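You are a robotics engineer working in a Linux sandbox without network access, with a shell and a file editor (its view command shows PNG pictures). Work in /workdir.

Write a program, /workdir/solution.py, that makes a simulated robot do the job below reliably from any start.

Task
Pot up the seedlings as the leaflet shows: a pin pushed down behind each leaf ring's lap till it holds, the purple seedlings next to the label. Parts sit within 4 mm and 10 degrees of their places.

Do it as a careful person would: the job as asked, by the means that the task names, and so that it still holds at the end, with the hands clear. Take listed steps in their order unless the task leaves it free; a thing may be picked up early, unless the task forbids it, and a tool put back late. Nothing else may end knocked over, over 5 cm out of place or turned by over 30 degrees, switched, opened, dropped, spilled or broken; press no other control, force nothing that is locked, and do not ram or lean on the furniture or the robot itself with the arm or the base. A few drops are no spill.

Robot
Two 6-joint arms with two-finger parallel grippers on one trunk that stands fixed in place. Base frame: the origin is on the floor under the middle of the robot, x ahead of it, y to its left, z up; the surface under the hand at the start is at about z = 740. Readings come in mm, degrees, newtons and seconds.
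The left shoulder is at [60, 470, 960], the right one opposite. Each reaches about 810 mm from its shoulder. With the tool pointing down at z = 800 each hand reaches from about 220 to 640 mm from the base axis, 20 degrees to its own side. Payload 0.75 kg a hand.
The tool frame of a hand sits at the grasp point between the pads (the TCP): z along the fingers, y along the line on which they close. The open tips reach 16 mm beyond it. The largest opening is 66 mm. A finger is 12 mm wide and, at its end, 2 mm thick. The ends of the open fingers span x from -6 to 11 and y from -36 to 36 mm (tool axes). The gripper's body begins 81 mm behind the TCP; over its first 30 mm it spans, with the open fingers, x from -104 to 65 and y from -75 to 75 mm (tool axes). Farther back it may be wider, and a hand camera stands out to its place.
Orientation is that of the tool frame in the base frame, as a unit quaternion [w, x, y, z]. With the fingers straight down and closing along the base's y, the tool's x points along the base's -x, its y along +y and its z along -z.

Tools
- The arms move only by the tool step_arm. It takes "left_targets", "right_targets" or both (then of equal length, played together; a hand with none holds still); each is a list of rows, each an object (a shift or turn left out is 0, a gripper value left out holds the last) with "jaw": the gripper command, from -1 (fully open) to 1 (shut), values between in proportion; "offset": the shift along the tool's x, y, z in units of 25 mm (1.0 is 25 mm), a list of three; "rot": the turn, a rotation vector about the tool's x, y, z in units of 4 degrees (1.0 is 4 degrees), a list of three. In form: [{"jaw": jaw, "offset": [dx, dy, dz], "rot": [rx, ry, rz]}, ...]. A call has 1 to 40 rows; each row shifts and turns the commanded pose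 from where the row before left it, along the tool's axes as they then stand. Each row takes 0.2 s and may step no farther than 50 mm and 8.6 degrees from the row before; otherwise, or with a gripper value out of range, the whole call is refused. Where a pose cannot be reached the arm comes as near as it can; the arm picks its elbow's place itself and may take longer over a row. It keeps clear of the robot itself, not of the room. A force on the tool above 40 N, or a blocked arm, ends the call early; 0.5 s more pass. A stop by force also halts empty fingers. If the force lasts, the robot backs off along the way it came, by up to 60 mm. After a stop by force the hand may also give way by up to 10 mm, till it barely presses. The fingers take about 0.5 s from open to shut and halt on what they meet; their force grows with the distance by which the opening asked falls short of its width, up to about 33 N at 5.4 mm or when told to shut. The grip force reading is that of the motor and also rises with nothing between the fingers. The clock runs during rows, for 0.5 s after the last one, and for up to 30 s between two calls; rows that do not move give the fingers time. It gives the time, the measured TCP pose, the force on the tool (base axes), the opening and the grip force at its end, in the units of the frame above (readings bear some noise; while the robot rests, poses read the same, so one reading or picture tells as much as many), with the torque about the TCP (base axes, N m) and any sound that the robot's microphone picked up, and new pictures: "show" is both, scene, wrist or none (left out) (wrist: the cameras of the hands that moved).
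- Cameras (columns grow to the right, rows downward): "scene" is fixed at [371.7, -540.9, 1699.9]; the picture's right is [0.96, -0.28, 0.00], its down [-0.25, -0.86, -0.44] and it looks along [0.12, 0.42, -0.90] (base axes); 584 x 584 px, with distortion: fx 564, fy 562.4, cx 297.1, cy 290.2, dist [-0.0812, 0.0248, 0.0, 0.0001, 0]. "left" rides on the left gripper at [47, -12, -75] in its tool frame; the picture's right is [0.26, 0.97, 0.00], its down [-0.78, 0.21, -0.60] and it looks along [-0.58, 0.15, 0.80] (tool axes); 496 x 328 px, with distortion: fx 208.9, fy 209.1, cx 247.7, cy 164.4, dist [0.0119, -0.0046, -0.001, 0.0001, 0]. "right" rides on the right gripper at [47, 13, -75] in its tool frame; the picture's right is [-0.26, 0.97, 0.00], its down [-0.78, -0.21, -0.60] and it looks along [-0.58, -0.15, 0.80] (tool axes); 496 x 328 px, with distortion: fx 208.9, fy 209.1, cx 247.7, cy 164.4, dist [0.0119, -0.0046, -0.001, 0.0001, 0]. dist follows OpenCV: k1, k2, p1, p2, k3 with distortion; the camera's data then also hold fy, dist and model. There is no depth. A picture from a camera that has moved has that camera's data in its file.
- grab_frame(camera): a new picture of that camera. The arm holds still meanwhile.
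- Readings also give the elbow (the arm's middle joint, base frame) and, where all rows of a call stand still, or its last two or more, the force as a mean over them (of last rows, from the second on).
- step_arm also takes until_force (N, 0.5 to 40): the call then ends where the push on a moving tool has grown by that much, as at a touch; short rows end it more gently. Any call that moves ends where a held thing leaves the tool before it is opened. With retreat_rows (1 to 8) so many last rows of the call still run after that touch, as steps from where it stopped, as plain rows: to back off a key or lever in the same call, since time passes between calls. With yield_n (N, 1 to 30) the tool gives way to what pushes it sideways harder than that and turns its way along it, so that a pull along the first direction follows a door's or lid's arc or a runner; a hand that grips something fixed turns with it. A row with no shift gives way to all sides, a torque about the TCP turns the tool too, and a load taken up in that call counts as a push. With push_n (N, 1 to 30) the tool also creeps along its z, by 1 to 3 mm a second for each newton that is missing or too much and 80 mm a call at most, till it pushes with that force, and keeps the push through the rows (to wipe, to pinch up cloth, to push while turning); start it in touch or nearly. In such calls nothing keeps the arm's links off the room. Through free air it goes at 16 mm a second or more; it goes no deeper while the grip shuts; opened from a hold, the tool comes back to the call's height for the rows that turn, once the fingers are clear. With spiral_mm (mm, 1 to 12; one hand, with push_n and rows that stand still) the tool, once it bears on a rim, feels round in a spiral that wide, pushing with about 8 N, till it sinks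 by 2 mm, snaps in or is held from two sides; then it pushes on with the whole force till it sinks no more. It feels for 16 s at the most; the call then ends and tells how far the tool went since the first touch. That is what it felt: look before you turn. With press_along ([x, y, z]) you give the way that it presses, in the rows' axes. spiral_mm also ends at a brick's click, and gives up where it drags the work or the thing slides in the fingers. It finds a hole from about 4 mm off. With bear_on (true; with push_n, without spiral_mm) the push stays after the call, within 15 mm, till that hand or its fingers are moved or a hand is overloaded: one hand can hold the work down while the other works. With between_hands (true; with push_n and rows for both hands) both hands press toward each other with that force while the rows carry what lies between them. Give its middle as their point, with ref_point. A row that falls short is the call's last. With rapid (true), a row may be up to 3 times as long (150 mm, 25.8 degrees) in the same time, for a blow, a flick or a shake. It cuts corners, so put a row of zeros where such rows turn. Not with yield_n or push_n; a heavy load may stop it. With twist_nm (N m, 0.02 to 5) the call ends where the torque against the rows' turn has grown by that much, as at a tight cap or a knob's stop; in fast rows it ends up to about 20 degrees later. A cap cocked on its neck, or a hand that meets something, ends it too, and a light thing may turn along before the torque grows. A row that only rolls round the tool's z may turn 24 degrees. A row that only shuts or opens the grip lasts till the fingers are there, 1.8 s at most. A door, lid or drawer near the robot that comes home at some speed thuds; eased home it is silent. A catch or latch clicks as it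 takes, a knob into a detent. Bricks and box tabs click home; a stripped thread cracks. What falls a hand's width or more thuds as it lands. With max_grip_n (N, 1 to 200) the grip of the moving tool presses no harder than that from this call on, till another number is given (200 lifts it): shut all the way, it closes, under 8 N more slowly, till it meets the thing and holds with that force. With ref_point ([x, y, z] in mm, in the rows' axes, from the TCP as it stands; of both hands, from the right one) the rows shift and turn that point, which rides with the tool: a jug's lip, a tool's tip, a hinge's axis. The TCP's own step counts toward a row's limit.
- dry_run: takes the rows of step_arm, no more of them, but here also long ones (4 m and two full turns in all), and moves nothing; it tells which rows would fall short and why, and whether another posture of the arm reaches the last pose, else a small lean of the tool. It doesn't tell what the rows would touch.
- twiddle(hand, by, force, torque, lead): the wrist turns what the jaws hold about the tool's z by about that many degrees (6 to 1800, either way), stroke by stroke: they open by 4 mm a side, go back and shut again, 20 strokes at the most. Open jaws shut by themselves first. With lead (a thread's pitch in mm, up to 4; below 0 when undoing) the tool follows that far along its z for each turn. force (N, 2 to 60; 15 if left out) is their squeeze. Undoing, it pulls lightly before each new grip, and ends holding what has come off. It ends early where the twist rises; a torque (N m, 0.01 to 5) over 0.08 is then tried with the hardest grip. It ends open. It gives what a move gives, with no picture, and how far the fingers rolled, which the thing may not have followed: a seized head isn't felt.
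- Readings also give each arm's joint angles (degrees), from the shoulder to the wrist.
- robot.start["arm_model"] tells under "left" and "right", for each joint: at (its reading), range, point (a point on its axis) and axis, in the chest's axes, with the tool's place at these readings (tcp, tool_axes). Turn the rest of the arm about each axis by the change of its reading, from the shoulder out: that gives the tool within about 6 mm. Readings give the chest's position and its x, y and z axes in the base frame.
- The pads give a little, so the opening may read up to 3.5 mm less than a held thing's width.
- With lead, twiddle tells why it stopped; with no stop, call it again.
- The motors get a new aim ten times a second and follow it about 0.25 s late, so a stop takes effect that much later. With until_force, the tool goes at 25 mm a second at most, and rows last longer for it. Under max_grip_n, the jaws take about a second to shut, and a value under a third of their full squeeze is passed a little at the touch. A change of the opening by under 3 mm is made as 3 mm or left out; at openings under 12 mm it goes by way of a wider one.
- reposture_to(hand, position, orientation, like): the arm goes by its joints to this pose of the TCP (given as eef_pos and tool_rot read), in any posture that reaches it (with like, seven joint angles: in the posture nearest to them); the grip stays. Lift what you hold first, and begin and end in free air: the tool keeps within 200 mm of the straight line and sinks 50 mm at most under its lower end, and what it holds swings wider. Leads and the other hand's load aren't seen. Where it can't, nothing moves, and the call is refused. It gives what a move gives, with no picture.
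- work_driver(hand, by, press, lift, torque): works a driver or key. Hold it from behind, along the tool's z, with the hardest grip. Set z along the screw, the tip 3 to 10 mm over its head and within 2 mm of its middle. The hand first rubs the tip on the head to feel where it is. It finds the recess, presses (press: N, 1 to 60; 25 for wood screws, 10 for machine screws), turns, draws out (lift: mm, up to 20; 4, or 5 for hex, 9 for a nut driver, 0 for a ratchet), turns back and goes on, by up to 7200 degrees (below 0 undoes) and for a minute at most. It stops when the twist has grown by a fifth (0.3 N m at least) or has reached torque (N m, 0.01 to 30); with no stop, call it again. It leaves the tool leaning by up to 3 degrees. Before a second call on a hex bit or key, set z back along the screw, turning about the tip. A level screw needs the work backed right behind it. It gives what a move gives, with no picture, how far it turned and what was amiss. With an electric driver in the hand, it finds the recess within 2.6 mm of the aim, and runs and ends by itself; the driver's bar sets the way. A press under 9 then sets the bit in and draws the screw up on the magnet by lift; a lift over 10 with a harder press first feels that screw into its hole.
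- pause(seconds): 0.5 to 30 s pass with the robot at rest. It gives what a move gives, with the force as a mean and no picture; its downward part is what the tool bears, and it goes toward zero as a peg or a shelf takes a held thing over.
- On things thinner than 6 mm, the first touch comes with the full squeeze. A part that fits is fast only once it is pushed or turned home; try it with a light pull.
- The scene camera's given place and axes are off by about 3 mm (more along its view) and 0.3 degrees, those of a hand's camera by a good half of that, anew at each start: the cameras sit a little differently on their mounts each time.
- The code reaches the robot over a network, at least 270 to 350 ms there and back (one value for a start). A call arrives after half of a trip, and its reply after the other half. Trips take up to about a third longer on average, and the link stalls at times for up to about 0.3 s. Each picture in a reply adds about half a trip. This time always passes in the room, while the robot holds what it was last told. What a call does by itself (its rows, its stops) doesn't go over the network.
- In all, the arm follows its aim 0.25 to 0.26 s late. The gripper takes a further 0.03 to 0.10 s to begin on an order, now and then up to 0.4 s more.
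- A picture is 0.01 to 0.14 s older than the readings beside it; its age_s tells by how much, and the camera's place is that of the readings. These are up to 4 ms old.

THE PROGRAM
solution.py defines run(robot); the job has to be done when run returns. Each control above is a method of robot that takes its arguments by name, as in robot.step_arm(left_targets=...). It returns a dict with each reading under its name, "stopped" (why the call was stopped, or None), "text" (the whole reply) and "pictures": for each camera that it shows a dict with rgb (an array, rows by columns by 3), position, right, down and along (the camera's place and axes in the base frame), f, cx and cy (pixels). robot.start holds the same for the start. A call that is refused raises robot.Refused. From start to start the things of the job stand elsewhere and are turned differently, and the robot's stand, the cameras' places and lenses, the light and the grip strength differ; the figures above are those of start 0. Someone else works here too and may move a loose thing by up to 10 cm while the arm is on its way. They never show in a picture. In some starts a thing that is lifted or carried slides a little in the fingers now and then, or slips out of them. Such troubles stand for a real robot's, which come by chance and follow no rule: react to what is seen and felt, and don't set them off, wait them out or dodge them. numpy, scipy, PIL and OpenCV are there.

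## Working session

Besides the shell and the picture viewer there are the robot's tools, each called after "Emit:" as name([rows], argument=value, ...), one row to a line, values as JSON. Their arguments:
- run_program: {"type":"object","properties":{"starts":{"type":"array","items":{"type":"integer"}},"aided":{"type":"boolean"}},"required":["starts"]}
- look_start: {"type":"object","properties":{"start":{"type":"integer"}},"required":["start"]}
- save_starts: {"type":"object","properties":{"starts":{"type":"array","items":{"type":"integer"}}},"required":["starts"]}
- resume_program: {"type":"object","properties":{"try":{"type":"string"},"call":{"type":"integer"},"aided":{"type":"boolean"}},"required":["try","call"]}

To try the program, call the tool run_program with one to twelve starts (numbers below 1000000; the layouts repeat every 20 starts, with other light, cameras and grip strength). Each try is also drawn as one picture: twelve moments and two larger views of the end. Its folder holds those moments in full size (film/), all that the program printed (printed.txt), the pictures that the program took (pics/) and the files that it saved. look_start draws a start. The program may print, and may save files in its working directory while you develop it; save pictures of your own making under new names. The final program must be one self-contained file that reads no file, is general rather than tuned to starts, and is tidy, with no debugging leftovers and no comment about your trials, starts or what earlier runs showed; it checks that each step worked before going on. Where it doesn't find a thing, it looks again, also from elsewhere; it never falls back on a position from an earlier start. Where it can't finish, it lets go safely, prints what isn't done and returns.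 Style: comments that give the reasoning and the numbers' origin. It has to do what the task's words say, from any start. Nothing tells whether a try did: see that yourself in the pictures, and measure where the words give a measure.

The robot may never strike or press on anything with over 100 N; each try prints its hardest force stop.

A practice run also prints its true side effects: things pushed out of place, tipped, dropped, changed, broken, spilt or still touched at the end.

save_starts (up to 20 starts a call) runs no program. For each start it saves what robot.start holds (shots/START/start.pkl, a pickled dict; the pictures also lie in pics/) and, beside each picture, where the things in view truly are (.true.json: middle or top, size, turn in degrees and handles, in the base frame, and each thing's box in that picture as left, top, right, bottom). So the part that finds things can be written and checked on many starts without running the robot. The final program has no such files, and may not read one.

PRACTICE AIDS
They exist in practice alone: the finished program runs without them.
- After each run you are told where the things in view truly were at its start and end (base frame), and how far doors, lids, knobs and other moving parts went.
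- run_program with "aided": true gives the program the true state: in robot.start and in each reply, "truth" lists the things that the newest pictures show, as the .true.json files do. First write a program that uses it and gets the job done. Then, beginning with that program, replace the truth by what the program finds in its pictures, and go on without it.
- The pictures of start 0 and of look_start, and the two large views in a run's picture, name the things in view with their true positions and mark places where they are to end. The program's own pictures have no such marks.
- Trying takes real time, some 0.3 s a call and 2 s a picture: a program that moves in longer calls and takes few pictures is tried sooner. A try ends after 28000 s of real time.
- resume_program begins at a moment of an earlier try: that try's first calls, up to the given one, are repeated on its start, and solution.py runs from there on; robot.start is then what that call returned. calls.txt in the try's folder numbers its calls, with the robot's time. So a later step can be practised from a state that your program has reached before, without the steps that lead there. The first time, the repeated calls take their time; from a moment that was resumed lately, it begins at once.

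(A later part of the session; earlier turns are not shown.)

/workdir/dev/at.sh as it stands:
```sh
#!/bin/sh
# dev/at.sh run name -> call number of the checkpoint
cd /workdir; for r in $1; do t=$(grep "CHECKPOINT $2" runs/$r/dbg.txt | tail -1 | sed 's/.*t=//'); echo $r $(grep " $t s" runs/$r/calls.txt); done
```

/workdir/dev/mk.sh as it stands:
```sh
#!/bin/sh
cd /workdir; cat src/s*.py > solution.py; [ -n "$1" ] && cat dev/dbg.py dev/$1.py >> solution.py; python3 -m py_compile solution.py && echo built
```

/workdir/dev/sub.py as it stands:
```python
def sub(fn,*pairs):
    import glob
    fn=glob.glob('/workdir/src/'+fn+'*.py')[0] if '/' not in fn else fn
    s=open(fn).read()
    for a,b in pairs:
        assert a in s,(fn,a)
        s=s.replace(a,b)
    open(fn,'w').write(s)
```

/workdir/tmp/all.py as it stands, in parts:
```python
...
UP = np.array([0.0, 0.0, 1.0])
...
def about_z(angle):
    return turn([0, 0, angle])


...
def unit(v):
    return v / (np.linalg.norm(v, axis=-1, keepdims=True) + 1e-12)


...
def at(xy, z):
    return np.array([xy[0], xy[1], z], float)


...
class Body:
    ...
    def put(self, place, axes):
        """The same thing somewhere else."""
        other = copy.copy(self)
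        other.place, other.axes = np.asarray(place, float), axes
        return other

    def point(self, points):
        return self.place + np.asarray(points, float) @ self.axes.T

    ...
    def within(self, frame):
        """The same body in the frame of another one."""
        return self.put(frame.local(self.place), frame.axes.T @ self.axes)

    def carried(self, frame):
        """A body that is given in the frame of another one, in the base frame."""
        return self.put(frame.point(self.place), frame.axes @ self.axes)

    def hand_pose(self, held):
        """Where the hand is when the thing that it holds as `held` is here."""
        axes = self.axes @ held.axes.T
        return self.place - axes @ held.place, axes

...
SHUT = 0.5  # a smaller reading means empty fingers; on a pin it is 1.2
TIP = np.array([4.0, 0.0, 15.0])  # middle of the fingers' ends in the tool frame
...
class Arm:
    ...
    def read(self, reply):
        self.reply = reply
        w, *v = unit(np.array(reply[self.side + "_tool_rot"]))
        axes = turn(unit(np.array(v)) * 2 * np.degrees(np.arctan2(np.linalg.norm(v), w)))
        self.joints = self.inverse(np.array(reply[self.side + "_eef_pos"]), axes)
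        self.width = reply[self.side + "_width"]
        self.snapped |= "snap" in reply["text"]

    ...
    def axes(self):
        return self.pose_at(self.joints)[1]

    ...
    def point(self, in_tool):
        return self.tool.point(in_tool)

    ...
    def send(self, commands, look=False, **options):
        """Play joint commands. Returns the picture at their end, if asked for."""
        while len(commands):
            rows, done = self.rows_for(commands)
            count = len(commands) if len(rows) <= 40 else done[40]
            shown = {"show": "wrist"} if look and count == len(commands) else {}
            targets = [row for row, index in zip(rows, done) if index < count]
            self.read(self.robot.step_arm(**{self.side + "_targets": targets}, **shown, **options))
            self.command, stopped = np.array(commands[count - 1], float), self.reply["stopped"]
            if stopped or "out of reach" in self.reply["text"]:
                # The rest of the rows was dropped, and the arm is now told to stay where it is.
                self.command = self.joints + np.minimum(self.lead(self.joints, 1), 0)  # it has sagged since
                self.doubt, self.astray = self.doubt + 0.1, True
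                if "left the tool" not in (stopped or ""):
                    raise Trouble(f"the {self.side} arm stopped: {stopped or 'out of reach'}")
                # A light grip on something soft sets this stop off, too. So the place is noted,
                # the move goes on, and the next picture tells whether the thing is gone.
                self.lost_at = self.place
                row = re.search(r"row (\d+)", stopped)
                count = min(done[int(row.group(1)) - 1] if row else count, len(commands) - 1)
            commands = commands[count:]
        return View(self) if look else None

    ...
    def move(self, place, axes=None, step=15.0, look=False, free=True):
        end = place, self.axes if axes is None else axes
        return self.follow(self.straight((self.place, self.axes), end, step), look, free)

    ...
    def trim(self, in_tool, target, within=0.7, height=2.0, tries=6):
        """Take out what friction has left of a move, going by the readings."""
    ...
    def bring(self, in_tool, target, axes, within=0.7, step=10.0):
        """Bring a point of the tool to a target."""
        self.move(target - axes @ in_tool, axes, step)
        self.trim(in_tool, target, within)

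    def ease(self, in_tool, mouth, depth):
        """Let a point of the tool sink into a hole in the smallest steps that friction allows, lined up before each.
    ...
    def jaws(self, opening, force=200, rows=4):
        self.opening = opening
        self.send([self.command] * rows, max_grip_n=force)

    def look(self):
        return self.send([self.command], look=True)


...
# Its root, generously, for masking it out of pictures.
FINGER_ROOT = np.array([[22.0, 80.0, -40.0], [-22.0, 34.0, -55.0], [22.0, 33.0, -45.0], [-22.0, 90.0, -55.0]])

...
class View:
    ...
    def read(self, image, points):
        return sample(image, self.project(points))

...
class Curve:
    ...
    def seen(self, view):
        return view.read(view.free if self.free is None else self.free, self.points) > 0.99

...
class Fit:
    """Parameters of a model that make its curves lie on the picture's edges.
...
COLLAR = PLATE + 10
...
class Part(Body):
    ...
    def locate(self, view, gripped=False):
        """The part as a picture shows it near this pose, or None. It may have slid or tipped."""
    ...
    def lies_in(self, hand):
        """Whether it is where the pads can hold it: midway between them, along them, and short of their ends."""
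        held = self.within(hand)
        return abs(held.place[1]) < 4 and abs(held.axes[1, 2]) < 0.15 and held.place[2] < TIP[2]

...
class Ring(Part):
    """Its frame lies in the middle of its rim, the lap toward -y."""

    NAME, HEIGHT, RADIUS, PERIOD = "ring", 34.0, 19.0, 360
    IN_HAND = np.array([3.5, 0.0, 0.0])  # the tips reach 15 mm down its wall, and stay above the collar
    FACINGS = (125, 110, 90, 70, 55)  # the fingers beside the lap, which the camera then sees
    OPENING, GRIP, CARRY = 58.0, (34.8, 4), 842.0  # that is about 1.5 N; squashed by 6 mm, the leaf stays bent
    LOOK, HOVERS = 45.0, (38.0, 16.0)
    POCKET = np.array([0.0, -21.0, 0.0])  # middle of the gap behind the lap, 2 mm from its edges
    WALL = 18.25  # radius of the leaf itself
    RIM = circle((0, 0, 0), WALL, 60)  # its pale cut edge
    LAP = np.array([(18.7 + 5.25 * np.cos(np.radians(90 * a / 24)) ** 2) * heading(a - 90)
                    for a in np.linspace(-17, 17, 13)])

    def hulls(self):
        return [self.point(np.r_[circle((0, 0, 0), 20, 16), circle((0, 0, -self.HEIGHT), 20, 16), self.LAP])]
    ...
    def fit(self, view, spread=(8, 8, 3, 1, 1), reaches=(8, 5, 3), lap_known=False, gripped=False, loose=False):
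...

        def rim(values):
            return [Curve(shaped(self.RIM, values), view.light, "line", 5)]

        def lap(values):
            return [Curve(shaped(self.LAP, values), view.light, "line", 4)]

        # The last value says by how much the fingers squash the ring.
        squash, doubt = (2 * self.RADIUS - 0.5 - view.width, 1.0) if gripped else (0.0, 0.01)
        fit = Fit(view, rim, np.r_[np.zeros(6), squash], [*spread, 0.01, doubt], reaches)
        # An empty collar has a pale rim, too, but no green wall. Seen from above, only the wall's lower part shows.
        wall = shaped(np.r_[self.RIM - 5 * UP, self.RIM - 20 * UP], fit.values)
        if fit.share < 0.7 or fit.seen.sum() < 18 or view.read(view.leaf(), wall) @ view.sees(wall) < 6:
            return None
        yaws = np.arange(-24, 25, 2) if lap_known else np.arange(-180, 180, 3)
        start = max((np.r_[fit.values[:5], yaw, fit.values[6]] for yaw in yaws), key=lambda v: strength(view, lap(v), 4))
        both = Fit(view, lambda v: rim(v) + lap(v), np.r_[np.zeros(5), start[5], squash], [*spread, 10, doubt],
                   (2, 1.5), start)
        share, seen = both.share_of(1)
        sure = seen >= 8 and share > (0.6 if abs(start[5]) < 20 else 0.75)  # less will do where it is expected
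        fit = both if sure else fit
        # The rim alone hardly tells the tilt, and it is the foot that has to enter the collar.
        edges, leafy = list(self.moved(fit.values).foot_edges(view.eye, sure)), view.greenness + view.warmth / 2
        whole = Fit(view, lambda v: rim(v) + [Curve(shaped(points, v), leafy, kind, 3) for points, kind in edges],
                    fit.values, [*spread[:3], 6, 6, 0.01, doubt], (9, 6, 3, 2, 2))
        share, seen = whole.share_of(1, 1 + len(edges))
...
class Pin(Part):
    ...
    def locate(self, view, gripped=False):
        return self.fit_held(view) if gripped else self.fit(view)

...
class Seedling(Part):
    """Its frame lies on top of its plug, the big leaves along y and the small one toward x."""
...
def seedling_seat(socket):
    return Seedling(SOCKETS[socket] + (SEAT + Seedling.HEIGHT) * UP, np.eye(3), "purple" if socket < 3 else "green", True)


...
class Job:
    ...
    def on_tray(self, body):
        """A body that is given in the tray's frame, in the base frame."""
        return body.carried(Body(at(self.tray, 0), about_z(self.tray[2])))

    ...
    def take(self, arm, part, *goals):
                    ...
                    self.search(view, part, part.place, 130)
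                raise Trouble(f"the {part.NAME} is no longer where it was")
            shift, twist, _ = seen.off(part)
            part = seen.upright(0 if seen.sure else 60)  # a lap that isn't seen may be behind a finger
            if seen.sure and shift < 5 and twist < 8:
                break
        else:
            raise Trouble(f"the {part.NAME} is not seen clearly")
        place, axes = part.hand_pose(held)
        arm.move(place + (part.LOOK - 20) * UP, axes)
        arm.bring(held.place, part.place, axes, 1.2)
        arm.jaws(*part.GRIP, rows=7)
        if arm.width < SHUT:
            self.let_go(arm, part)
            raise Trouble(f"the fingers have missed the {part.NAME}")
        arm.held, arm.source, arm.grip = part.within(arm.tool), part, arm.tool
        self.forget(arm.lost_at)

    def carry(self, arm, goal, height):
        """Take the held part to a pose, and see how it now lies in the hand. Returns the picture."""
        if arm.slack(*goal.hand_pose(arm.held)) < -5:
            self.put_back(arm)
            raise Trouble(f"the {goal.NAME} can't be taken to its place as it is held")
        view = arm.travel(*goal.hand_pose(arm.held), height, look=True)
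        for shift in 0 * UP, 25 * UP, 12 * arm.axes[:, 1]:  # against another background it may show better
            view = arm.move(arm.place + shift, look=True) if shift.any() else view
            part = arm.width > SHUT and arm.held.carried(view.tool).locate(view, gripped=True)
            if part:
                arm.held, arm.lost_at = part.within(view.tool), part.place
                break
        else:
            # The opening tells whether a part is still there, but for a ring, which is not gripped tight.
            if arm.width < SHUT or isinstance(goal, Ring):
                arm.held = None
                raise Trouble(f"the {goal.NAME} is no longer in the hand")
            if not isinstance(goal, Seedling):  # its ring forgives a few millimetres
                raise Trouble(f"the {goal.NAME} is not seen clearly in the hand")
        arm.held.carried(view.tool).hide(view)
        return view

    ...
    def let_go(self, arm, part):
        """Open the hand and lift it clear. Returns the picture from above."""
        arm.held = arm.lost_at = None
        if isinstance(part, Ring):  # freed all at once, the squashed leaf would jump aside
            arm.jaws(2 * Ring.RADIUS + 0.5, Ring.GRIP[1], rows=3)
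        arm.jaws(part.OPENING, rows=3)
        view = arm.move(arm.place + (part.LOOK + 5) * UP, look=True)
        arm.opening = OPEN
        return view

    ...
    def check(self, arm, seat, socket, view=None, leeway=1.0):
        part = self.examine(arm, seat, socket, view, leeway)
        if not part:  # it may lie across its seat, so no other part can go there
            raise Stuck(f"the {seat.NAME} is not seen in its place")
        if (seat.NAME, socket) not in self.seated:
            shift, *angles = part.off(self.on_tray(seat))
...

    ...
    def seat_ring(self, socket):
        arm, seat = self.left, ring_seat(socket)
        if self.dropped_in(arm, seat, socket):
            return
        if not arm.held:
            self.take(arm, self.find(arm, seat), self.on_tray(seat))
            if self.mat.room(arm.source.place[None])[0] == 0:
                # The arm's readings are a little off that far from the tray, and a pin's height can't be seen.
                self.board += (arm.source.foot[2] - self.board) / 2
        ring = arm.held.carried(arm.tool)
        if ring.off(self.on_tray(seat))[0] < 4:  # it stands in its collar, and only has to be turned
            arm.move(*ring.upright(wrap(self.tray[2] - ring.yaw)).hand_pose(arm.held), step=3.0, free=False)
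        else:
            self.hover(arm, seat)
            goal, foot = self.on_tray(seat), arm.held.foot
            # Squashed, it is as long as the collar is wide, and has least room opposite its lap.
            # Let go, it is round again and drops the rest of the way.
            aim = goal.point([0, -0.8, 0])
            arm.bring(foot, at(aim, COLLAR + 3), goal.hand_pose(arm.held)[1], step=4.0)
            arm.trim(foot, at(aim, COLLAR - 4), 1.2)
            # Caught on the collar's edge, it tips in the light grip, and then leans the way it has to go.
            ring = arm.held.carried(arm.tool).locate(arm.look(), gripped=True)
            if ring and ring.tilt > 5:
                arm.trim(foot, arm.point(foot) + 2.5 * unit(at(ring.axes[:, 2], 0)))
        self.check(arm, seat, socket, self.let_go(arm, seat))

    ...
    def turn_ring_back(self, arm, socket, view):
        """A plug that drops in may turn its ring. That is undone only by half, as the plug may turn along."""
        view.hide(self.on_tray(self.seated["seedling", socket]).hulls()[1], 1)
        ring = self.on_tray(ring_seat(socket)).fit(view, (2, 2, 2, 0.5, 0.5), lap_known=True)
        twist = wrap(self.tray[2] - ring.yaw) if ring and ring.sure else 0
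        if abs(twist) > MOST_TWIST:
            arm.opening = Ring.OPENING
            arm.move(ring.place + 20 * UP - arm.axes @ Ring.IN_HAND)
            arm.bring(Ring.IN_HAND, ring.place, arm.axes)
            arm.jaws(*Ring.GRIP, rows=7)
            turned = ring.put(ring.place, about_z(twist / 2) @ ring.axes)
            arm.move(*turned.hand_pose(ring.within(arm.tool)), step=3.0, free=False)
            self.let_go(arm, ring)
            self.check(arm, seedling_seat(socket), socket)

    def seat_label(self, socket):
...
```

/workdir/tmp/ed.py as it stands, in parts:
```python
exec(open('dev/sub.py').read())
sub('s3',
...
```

```bash
cd /workdir && python3 - <<'E'
exec(open('dev/sub.py').read())
sub('s3',("[[22.0, 80.0, -40.0], [-22.0, 34.0, -55.0], [22.0, 33.0, -45.0]","[[17.0, 80.0, -40.0], [-22.0, 34.0, -55.0], [17.0, 33.0, -45.0]"))
sub('s5',
("""        return abs(held.place[1]) < 4 and abs(held.axes[1, 2]) < 0.15 and held.place[2] < TIP[2]""",
 """        return abs(held.place[1] - self.IN_HAND[1]) < 4 and abs(held.axes[1, 2]) < 0.15 and held.place[2] < TIP[2]"""),
("""where the pads can hold it: midway between them, along them""","""where the pads can hold it: between them, along them"""),
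("""    IN_HAND = np.array([3.5, 0.0, 0.0])  # the tips reach 15 mm down its wall, and stay above the collar
    FACINGS = (125, 110, 90, 70, 55)  # the fingers beside the lap, which the camera then sees
    OPENING, GRIP, CARRY = 58.0, (34.8, 4), 842.0  # that is about 1.5 N; squashed by 6 mm, the leaf stays bent
""","""    # It is pinched by its wall, so that it stays round. Deeper than these 7 mm, the wider pads would flatten it.
    IN_HAND = np.array([3.3, -17.8, 9.0])
    FACINGS = (100, 110, 90, 75, 125, 60)  # the fingers beside the lap, which the camera then sees
    OPENING, GRIP, CARRY = 16.0, (0.0, 10), 851.0
"""),
("""        squash, doubt = (2 * self.RADIUS - 0.5 - view.width, 1.0) if gripped else (0.0, 0.01)
        fit = Fit(view, rim, np.r_[np.zeros(6), squash], [*spread, 0.01, doubt], reaches)""",
"""        doubt = 1.0 if gripped else 0.01
        fit = Fit(view, rim, np.zeros(7), [*spread, 0.01, doubt], reaches)"""),
("""        both = Fit(view, lambda v: rim(v) + lap(v), np.r_[np.zeros(5), start[5], squash], [*spread, 10, doubt],
                   (2, 1.5), start)""",
"""        both = Fit(view, lambda v: rim(v) + lap(v), np.r_[np.zeros(5), start[5], 0], [*spread, 10, doubt], (2, 1.5), start)"""))
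sub('s9',
("""        place, axes = part.hand_pose(held)
        arm.move(place + (part.LOOK - 20) * UP, axes)
        arm.bring(held.place, part.place, axes, 1.2)
""","""        place, axes = part.hand_pose(held)
        place = at(place, seen.hand_pose(held)[0][2])  # a tilted ring's wall is higher on one side
        arm.move(place + (part.LOOK - 20) * UP, axes)
        arm.move(place, axes, 10)
        arm.trim(held.place, place + axes @ held.place, 1.2, 1.2 if isinstance(part, Ring) else 2)
"""),
("""            # The opening tells whether a part is still there, but for a ring, which is not gripped tight.
            if arm.width < SHUT or isinstance(goal, Ring):
""","""            if arm.width < SHUT:
"""),
("""        if isinstance(part, Ring):  # freed all at once, the squashed leaf would jump aside
            arm.jaws(2 * Ring.RADIUS + 0.5, Ring.GRIP[1], rows=3)
""",""),
("""            goal, foot = self.on_tray(seat), arm.held.foot
            # Squashed, it is as long as the collar is wide, and has least room opposite its lap.
            # Let go, it is round again and drops the rest of the way.
            aim = goal.point([0, -0.8, 0])
            arm.bring(foot, at(aim, COLLAR + 3), goal.hand_pose(arm.held)[1], step=4.0)
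            arm.trim(foot, at(aim, COLLAR - 4), 1.2)
            # Caught on the collar's edge, it tips in the light grip, and then leans the way it has to go.
            ring = arm.held.carried(arm.tool).locate(arm.look(), gripped=True)
            if ring and ring.tilt > 5:
                arm.trim(foot, arm.point(foot) + 2.5 * unit(at(ring.axes[:, 2], 0)))
""","""            goal, foot = self.on_tray(seat), arm.held.foot
            # The collar leaves it 1 mm all round. Once it is half way in, it may drop the rest.
            arm.bring(foot, at(goal.place, COLLAR + 3), goal.hand_pose(arm.held)[1], step=4.0)
            arm.ease(foot, at(goal.place, COLLAR), 4)
"""),
("""            arm.opening = Ring.OPENING
            arm.move(ring.place + 20 * UP - arm.axes @ Ring.IN_HAND)
            arm.bring(Ring.IN_HAND, ring.place, arm.axes)
            arm.jaws(*Ring.GRIP, rows=7)
            turned = ring.put(ring.place, about_z(twist / 2) @ ring.axes)
            arm.move(*turned.hand_pose(ring.within(arm.tool)), step=3.0, free=False)
            self.let_go(arm, ring)
            self.check(arm, seedling_seat(socket), socket)
""","""            # The plug leaves no room for a finger, so the ring is taken from outside. Squashed by 6 mm, it would stay bent.
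            middle, seat = at(TIP, 0), seedling_seat(socket)
            arm.move(ring.place + 20 * UP - arm.axes @ middle)
            arm.bring(middle, ring.place, arm.axes)
            arm.jaws(2 * Ring.RADIUS - 3.2, 4, 7)
            turned = ring.put(ring.place, about_z(twist / 2) @ ring.axes)
            arm.move(*turned.hand_pose(ring.within(arm.tool)), step=3.0, free=False)
            arm.jaws(2 * Ring.RADIUS + 0.5, 4, 3)  # freed all at once, the leaf would jump aside
            self.check(arm, seat, socket, self.let_go(arm, seat))
"""))
E
sed -i '1s/.*/UNTIL="ring"/' dev/e20.py; dev/mk.sh e20; ls runs | tail -30; dev/at.sh "070_start84 070_start85 070_start86 070_start87 070_start88 070_start89 070_start90 070_start91 070_start92 070_start93" tray
```

```text
built
066_start74
066_start75
066_start76
066_start77
066_start78
066_start79
066_start80
066_start81
066_start82
066_start83
067_start63
068_start83
069_start83
070_start84
070_start85
070_start86
070_start87
070_start88
070_start89
070_start90
070_start91
070_start92
070_start93
071_start90
072_start90
073_start90
074_start90
075_start90
076_start84
077_start84
070_start84 33 144.1 s step_arm
070_start85 34 143.4 s step_arm
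070_start86 34 144.0 s step_arm
070_start87 34 144.5 s step_arm
070_start88 34 144.5 s step_arm
070_start89 36 156.4 s step_arm
070_start90 34 144.9 s step_arm
070_start91 35 157.5 s step_arm
070_start92 34 146.6 s step_arm
070_start93 34 143.1 s step_arm
```

```bash
cd /workdir && python3 - <<'E'
exec(open('dev/sub.py').read())
sub('s9',("""            middle, seat = at(TIP, 0), seedling_seat(socket)
""","""            middle, seat, arm.opening = at(TIP, 0), seedling_seat(socket), Seedling.OPENING
"""))
E
dev/mk.sh e20
```

```text
built
```

Emit:
resume_program(try="070_start84", call=33, aided=true)

```text
start 84: the program ran to its end; ended at 462 s after 131 calls; force stops 0; side effects: none; picture: runs/078_start84/film.png
truly, at the start (base frame, mm): black potting tray middle [436.0, 53.0, 757.0], turned -99.0 degrees; rolled leaf ring middle [341.0, 435.0, 765.0], turned -81.0 degrees; green plug seedling middle [316.0, -167.0, 789.0], turned -86.0 degrees; rolled leaf ring middle [334.0, 360.0, 765.0], turned -136.0 degrees; green plug seedling middle [436.0, -239.0, 789.0], turned -86.0 degrees; rolled leaf ring middle [425.0, 426.0, 765.0], turned -36.0 degrees; green plug seedling middle [327.0, -326.0, 789.0], turned -86.0 degrees; rolled leaf ring middle [416.0, 350.0, 765.0], turned -91.0 degrees; purple plug seedling middle [431.0, -159.0, 789.0], turned -86.0 degrees; rolled leaf ring middle [507.0, 421.0, 765.0], turned -116.0 degrees; purple plug seedling middle [321.0, -247.0, 789.0], turned -86.0 degrees; rolled leaf ring middle [499.0, 341.0, 765.0], turned -61.0 degrees; purple plug seedling middle [441.0, -336.0, 789.0], turned 143.0 degrees; yellow row label middle [525.0, -213.0, 789.0], turned -86.0 degrees; palm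 rib pin middle [329.0, 281.0, 768.0], turned 175.0 degrees; palm rib pin middle [373.0, 277.0, 768.0], turned 175.0 degrees
truly, at the end (base frame, mm): black potting tray middle [388.0, 70.0, 757.0], turned -178.0 degrees; rolled leaf ring middle [317.0, 116.0, 771.0], turned -179.0 degrees; green plug seedling middle [316.0, -167.0, 789.0], turned -86.0 degrees; rolled leaf ring middle [456.0, 120.0, 771.0], turned -178.0 degrees; green plug seedling middle [436.0, -239.0, 789.0], turned -86.0 degrees; rolled leaf ring middle [389.0, 47.0, 771.0], turned -178.0 degrees; green plug seedling middle [327.0, -326.0, 789.0], turned -86.0 degrees; rolled leaf ring middle [320.0, 44.0, 771.0], turned -178.0 degrees; purple plug seedling middle [431.0, -159.0, 789.0], turned -86.0 degrees; rolled leaf ring middle [386.0, 117.0, 771.0], turned -179.0 degrees; purple plug seedling middle [321.0, -247.0, 789.0], turned -86.0 degrees; rolled leaf ring middle [460.0, 48.0, 771.0], turned -179.0 degrees; purple plug seedling middle [441.0, -336.0, 789.0], turned 143.0 degrees; yellow row label middle [525.0, -213.0, 789.0], turned -86.0 degrees; parts board middle [454.0, 355.0, 786.0], turned -96.0 degrees; leaflet middle [789.0, 58.0, 873.0], turned -86.0 degrees
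```

```bash
cd /workdir && cut -c1-230 runs/078_start84/dbg.txt | head -120
```

```text
state /workdir/runs/034_start4/tray.state
state /workdir/runs/040_start24/tray.state
state /workdir/runs/070_start84/tray.state
## ring 0 t=144
  view 0 _follow/look_at/find t=149
find ('ring', None, (array([415.2, 350.5, 785.8]), -90.8, 0.4), 5)
  view 1 _follow/take/seat_ring t=153
 trim [-1.7   0.77 -0.21] -> [ 0.49 -0.3  -0.39] 1.6s
take ('ring', 'at', (array([415.8, 350.4, 783.6]), -90.5, 0.0), 'true', ([417.0, 350.0, 765.0], -93.0, 0), 'lean 0', 'w', 1.7)
  view 2 _follow/carry/hover t=168
carry (array([  3.4, -17.6,   9.9]), array([1.2, 1.5, 2.6]), 'sh 0.95', 'w', 1.7)
track_tray (0.8, array([ 388.1,   69.8, -178.4]))
  view 3 _follow/carry/hover t=170
carry (array([  3.5, -17.6,   9.7]), array([ 0.8, -0.1, -0.1]), 'sh 0.95', 'w', 1.7)
track_tray (0.4, array([ 387.7,   69.8, -178.4]))
 trim [-0.91  0.38 -1.68] -> [-0.24 -0.78 -1.84] 9.8s
 trim [ 0.04 -1.2  -7.54] -> [-0.94  1.03 -7.87] 5.2s
  bear z 765.2 load 1.2 [-1.   0.2  5.9] lag 0.0 F 2.0 w 1.7
 trim [ 1.01 -0.17 -5.9 ] -> [-0.28  0.23 -5.83] 3.5s
  bear z 760.7 load 1.2 [-1.7  1.8  1.4] lag -1.1 F 1.4 w 1.7
 trim [ 1.69 -1.81 -1.38] -> [ 0.59 -0.1  -1.28] 1.7s
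  bear z 758.4 load 1.2 [ 0.1  0.1 -0.9] lag 0.1 F 3.5 w 1.7
 trim [-0.11 -0.11  0.86] -> [-0.11 -0.11  0.86] 0.0s
  bear z 756.0 load 1.2 [ 0.4  0.  -3.3] lag -0.2 F 2.9 w 1.7
ease [ 0.7 -0.4 -6. ]
  view 4 _follow/let_go/seat_ring t=202
check ('ring', 0, (array([ 69.2,  26.4, 789. ]), 0.0, 0.9), 'true', ([320.0, 44.0, 771.0], -178.0, 0), 'tray', [([388.0, 70.0, 757.0], -178.0)])
## ring 1 t=202
find ('ring', None, (array([422.8, 427.5, 785.7]), -35.9, 1.0), 4)
  view 5 _follow/take/seat_ring t=210
 trim [-1.03  1.    0.68] -> [-0.81  0.01  0.83] 1.7s
take ('ring', 'at', (array([423.6, 427.9, 783.6]), -35.5, 0.0), 'true', ([426.0, 426.0, 765.0], -37.0, 0), 'lean 0', 'w', 1.7)
  view 6 _follow/carry/hover t=227
carry (array([  3.9, -17.5,   9.3]), array([1.3, 1.6, 1.2]), 'sh 0.95', 'w', 1.7)
track_tray (0.7, array([ 388.1,   70.2, -178.5]))
  view 7 _follow/carry/hover t=229
carry (array([  3.8, -17.5,   9.7]), array([ 0.5, -0.3,  0. ]), 'sh 0.89', 'w', 1.7)
track_tray (0.2, array([ 387.9,   70.3, -178.5]))
 trim [ 0.25 -0.57  1.21] -> [ 0.25 -0.57  1.21] 0.0s
 trim [ 0.56 -0.93 -4.49] -> [-0.43  0.45 -6.44] 3.3s
  bear z 764.9 load 1.2 [ 1.3 -1.3  5.6] lag 0.6 F 2.8 w 1.7
 trim [-1.35  1.27 -5.58] -> [ 0.04 -0.66 -6.61] 1.6s
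  bear z 765.2 load 1.2 [0.3 0.1 5.9] lag 1.3 F 1.9 w 1.7
 trim [-0.32 -0.08 -5.86] -> [-0.32 -0.08 -5.86] 0.0s
  bear z 765.1 load 1.9 [ 1.1 -0.8  5.8] lag 1.6 F 4.0 w 1.7
 trim [-1.05  0.84 -5.8 ] -> [-0.26 -0.14 -6.39] 3.3s
  bear z 760.8 load 2.5 [-0.1  1.3  1.5] lag 0.1 F 2.0 w 1.7
 trim [ 0.15 -1.28 -1.55] -> [ 0.15 -0.34 -1.33] 1.6s
  bear z 756.7 load 2.5 [-0.3  1.3 -2.6] lag 0.8 F 2.2 w 1.7
ease [-0.   1.  -5.3]
  view 8 _follow/let_go/seat_ring t=252
check ('ring', 1, (array([  0.3,  25.3, 788.5]), 0.2, 1.1), 'true', ([389.0, 47.0, 771.0], -178.0, 0), 'tray', [([388.0, 70.0, 757.0], -178.0)])
## ring 2 t=252
find ('ring', None, (array([496.9, 342.4, 785.9]), -60.2, 1.5), 3)
  view 9 _follow/take/seat_ring t=261
 trim [-1.2   0.14  0.78] -> [0.24 0.41 1.06] 1.6s
take ('ring', 'at', (array([498.9, 342.8, 783.3]), -60.5, 0.0), 'true', ([500.0, 341.0, 765.0], -58.0, 0), 'lean 4', 'w', 1.7)
  view 10 _follow/carry/hover t=277
carry (array([  3.4, -17.7,   7.8]), array([ 0.3,  0.6, -3.2]), 'sh 0.95', 'w', 1.7)
track_tray (1.1, array([ 387.5,   70.6, -178.2]))
  view 11 _follow/carry/hover t=279
carry (array([  3.5, -17.6,   7.4]), array([0.4, 0.3, 0.2]), 'sh 0.90', 'w', 1.7)
track_tray (0.3, array([ 387.4,   70.5, -178.3]))
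 trim [ 0.72 -0.72  1.  ] -> [0.22 0.24 0.93] 1.7s
 trim [ 0.53 -0.07 -4.77] -> [ 0.53 -0.07 -4.77] 0.0s
  bear z 762.4 load 1.2 [-0.3  0.2  3.1] lag 0.6 F 2.8 w 1.7
 trim [ 0.35 -0.18 -3.07] -> [ 0.35 -0.18 -3.07] 0.0s
  bear z 760.2 load 1.2 [-0.4  0.3  0.9] lag 0.1 F 3.2 w 1.7
 trim [ 0.44 -0.33 -0.89] -> [ 0.44 -0.33 -0.89] 0.0s
  bear z 757.8 load 1.2 [-0.3  0.1 -1.5] lag 1.3 F 4.0 w 1.7
ease [ 0.  -0.2 -4.2]
  view 12 _follow/let_go/seat_ring t=291
check ('ring', 2, (array([-70.6,  25.6, 788.6]), -0.1, 0.9), 'true', ([460.0, 48.0, 771.0], -179.0, 0), 'tray', [([388.0, 70.0, 757.0], -178.0)])
## ring 3 t=291
find ('ring', None, (array([341.4, 436.1, 783.2]), -0.0, 1.0), 2)
  view 13 _follow/take/seat_ring t=300
  view 14 _follow/take/seat_ring t=307
 trim [ 0.92 -0.27  0.34] -> [ 0.92 -0.27  0.34] 0.0s
take ('ring', 'at', (array([340.3, 435.5, 783.7]), -80.9, 0.0), 'true', ([340.0, 437.0, 765.0], -82.0, 0), 'lean 0', 'w', 1.4)
  view 15 _follow/carry/hover t=320
carry (array([  3.1, -17.6,   8.8]), array([-0.4, -0.5,  1.4]), 'sh 0.92', 'w', 1.7)
track_tray (1.8, array([ 387.5,   69. , -178.5]))
  view 16 _follow/carry/hover t=323
carry (array([  3.1, -17.5,   8.7]), array([ 0.2,  0.1, -0.1]), 'sh 0.92', 'w', 1.7)
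track_tray (0.6, array([ 387.2,   69.4, -178.4]))
 trim [ 1.69 -1.73  0.64] -> [ 0.24 -0.64  0.25] 6.5s
 trim [ 0.6  -1.1  -5.45] -> [-0.02  0.66 -5.27] 1.7s
  bear z 761.0 load 1.2 [-0.6  0.6  1.7] lag -1.6 F 1.2 w 1.7
 trim [ 0.64 -0.61 -1.75] -> [-0.64  0.02 -1.76] 1.7s
  bear z 758.2 load 1.2 [ 0.3  0.4 -1.1] lag -0.9 F 2.9 w 1.7
 trim [-0.28 -0.4   1.09] -> [-0.28 -0.4   1.09] 0.0s
  bear z 755.3 load 1.2 [-0.6  1.5 -4. ] lag -0.4 F 3.3 w 1.7
ease [-0.2  1.  -6.7]
  view 17 _follow/let_go/seat_ring t=343
check ('ring', 3, (array([ 69.7, -45.8, 788.9]), -0.7, 0.9), 'true', ([317.0, 116.0, 771.0], -179.0, 0), 'tray', [([388.0, 70.0, 757.0], -178.0)])
## ring 4 t=343
find ('ring', None, (array([504. , 418.7, 786.8]), -0.0, 2.3), 1)
  view 18 _follow/take/seat_ring t=354
  view 19 _follow/take/seat_ring t=361
 trim [1.11 0.02 1.51] -> [-0.76  0.26  1.18] 1.8s
take ('ring', 'at', (array([505.6, 420.8, 782.9]), -115.5, 0.0), 'true', ([507.0, 421.0, 765.0], -116.0, 0), 'lean 0', 'w', 1.7)
  view 20 _follow/carry/hover t=375
carry (array([  3.8, -17.4,   8.6]), array([ 0.4, -0.5,  0.3]), 'sh 1.00', 'w', 1.7)
track_tray (0.8, array([ 387.4,   70.1, -178.4]))
  view 21 _follow/carry/hover t=378
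carry (array([  3.7, -17.4,   9. ]), array([ 0.1, -0. , -0.2]), 'sh 1.00', 'w', 1.7)
track_tray (0.7, array([ 386.9,   70. , -178.5]))
 trim [-1.    1.34 -1.12] -> [-0.33  0.49 -0.05] 3.3s
 trim [ 0.04  0.11 -5.75] -> [ 0.04  0.11 -5.75] 0.0s
  bear z 763.0 load 1.2 [-0.8  0.6  3.7] lag -0.2 F 2.7 w 1.7
 trim [ 0.79 -0.65 -3.73] -> [-0.16  0.49 -3.6 ] 1.6s
  bear z 762.2 load 1.2 [-0.5  0.5  2.9] lag 1.0 F 2.7 w 1.7
 trim [ 0.48 -0.53 -2.86] -> [ 0.21 -0.35 -2.73] 1.7s
  bear z 760.7 load 1.9 [-1.1  1.3  1.4] lag 1.8 F 3.5 w 1.7
 trim [ 1.1  -1.31 -1.37] -> [-0.33  0.04  0.17] 3.3s
  bear z 757.0 load 1.9 [-0.2  0.8 -2.3] lag 0.7 F 3.2 w 1.7
ease [ 0.2  0.4 -5. ]
  view 22 _follow/let_go/seat_ring t=399
check ('ring', 4, (array([ -0.1, -44.3, 789. ]), -0.4, 0.9), 'true', ([386.0, 117.0, 771.0], -179.0, 0), 'tray', [([388.0, 70.0, 757.0], -178.0)])
## ring 5 t=399
```

```bash
cd /workdir && python3 - <<'E'
exec(open('dev/sub.py').read())
sub('s9',("""at(goal.place, COLLAR + 3), goal.hand_pose(arm.held)[1], step=4.0)""","""at(goal.place, COLLAR + 3), goal.hand_pose(arm.held)[1], 2.0, 4.0)"""))
sub('s2',("""                # A light grip on something soft sets this stop off, too. So the place is noted,
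                # the move goes on, and the next picture tells whether the thing is gone.
""","""                # Something soft that gives in the grip may set this stop off, too. So the place is
                # noted, the move goes on, and the next picture tells whether the thing is gone.
"""))
E
sed -i '1s/.*/UNTIL=None/' dev/e20.py; dev/mk.sh e20; grep -c "no longer in the hand" runs/066_*/dbg.txt runs/070_*/dbg.txt
```

```text
built
runs/066_start74/dbg.txt:0
runs/066_start75/dbg.txt:0
runs/066_start76/dbg.txt:0
runs/066_start77/dbg.txt:0
runs/066_start78/dbg.txt:0
runs/066_start79/dbg.txt:0
runs/066_start80/dbg.txt:0
runs/066_start81/dbg.txt:2
runs/066_start82/dbg.txt:0
runs/066_start83/dbg.txt:0
runs/070_start84/dbg.txt:2
runs/070_start85/dbg.txt:4
runs/070_start86/dbg.txt:0
runs/070_start87/dbg.txt:2
runs/070_start88/dbg.txt:0
runs/070_start89/dbg.txt:2
runs/070_start90/dbg.txt:8
runs/070_start91/dbg.txt:2
runs/070_start92/dbg.txt:0
runs/070_start93/dbg.txt:0
```

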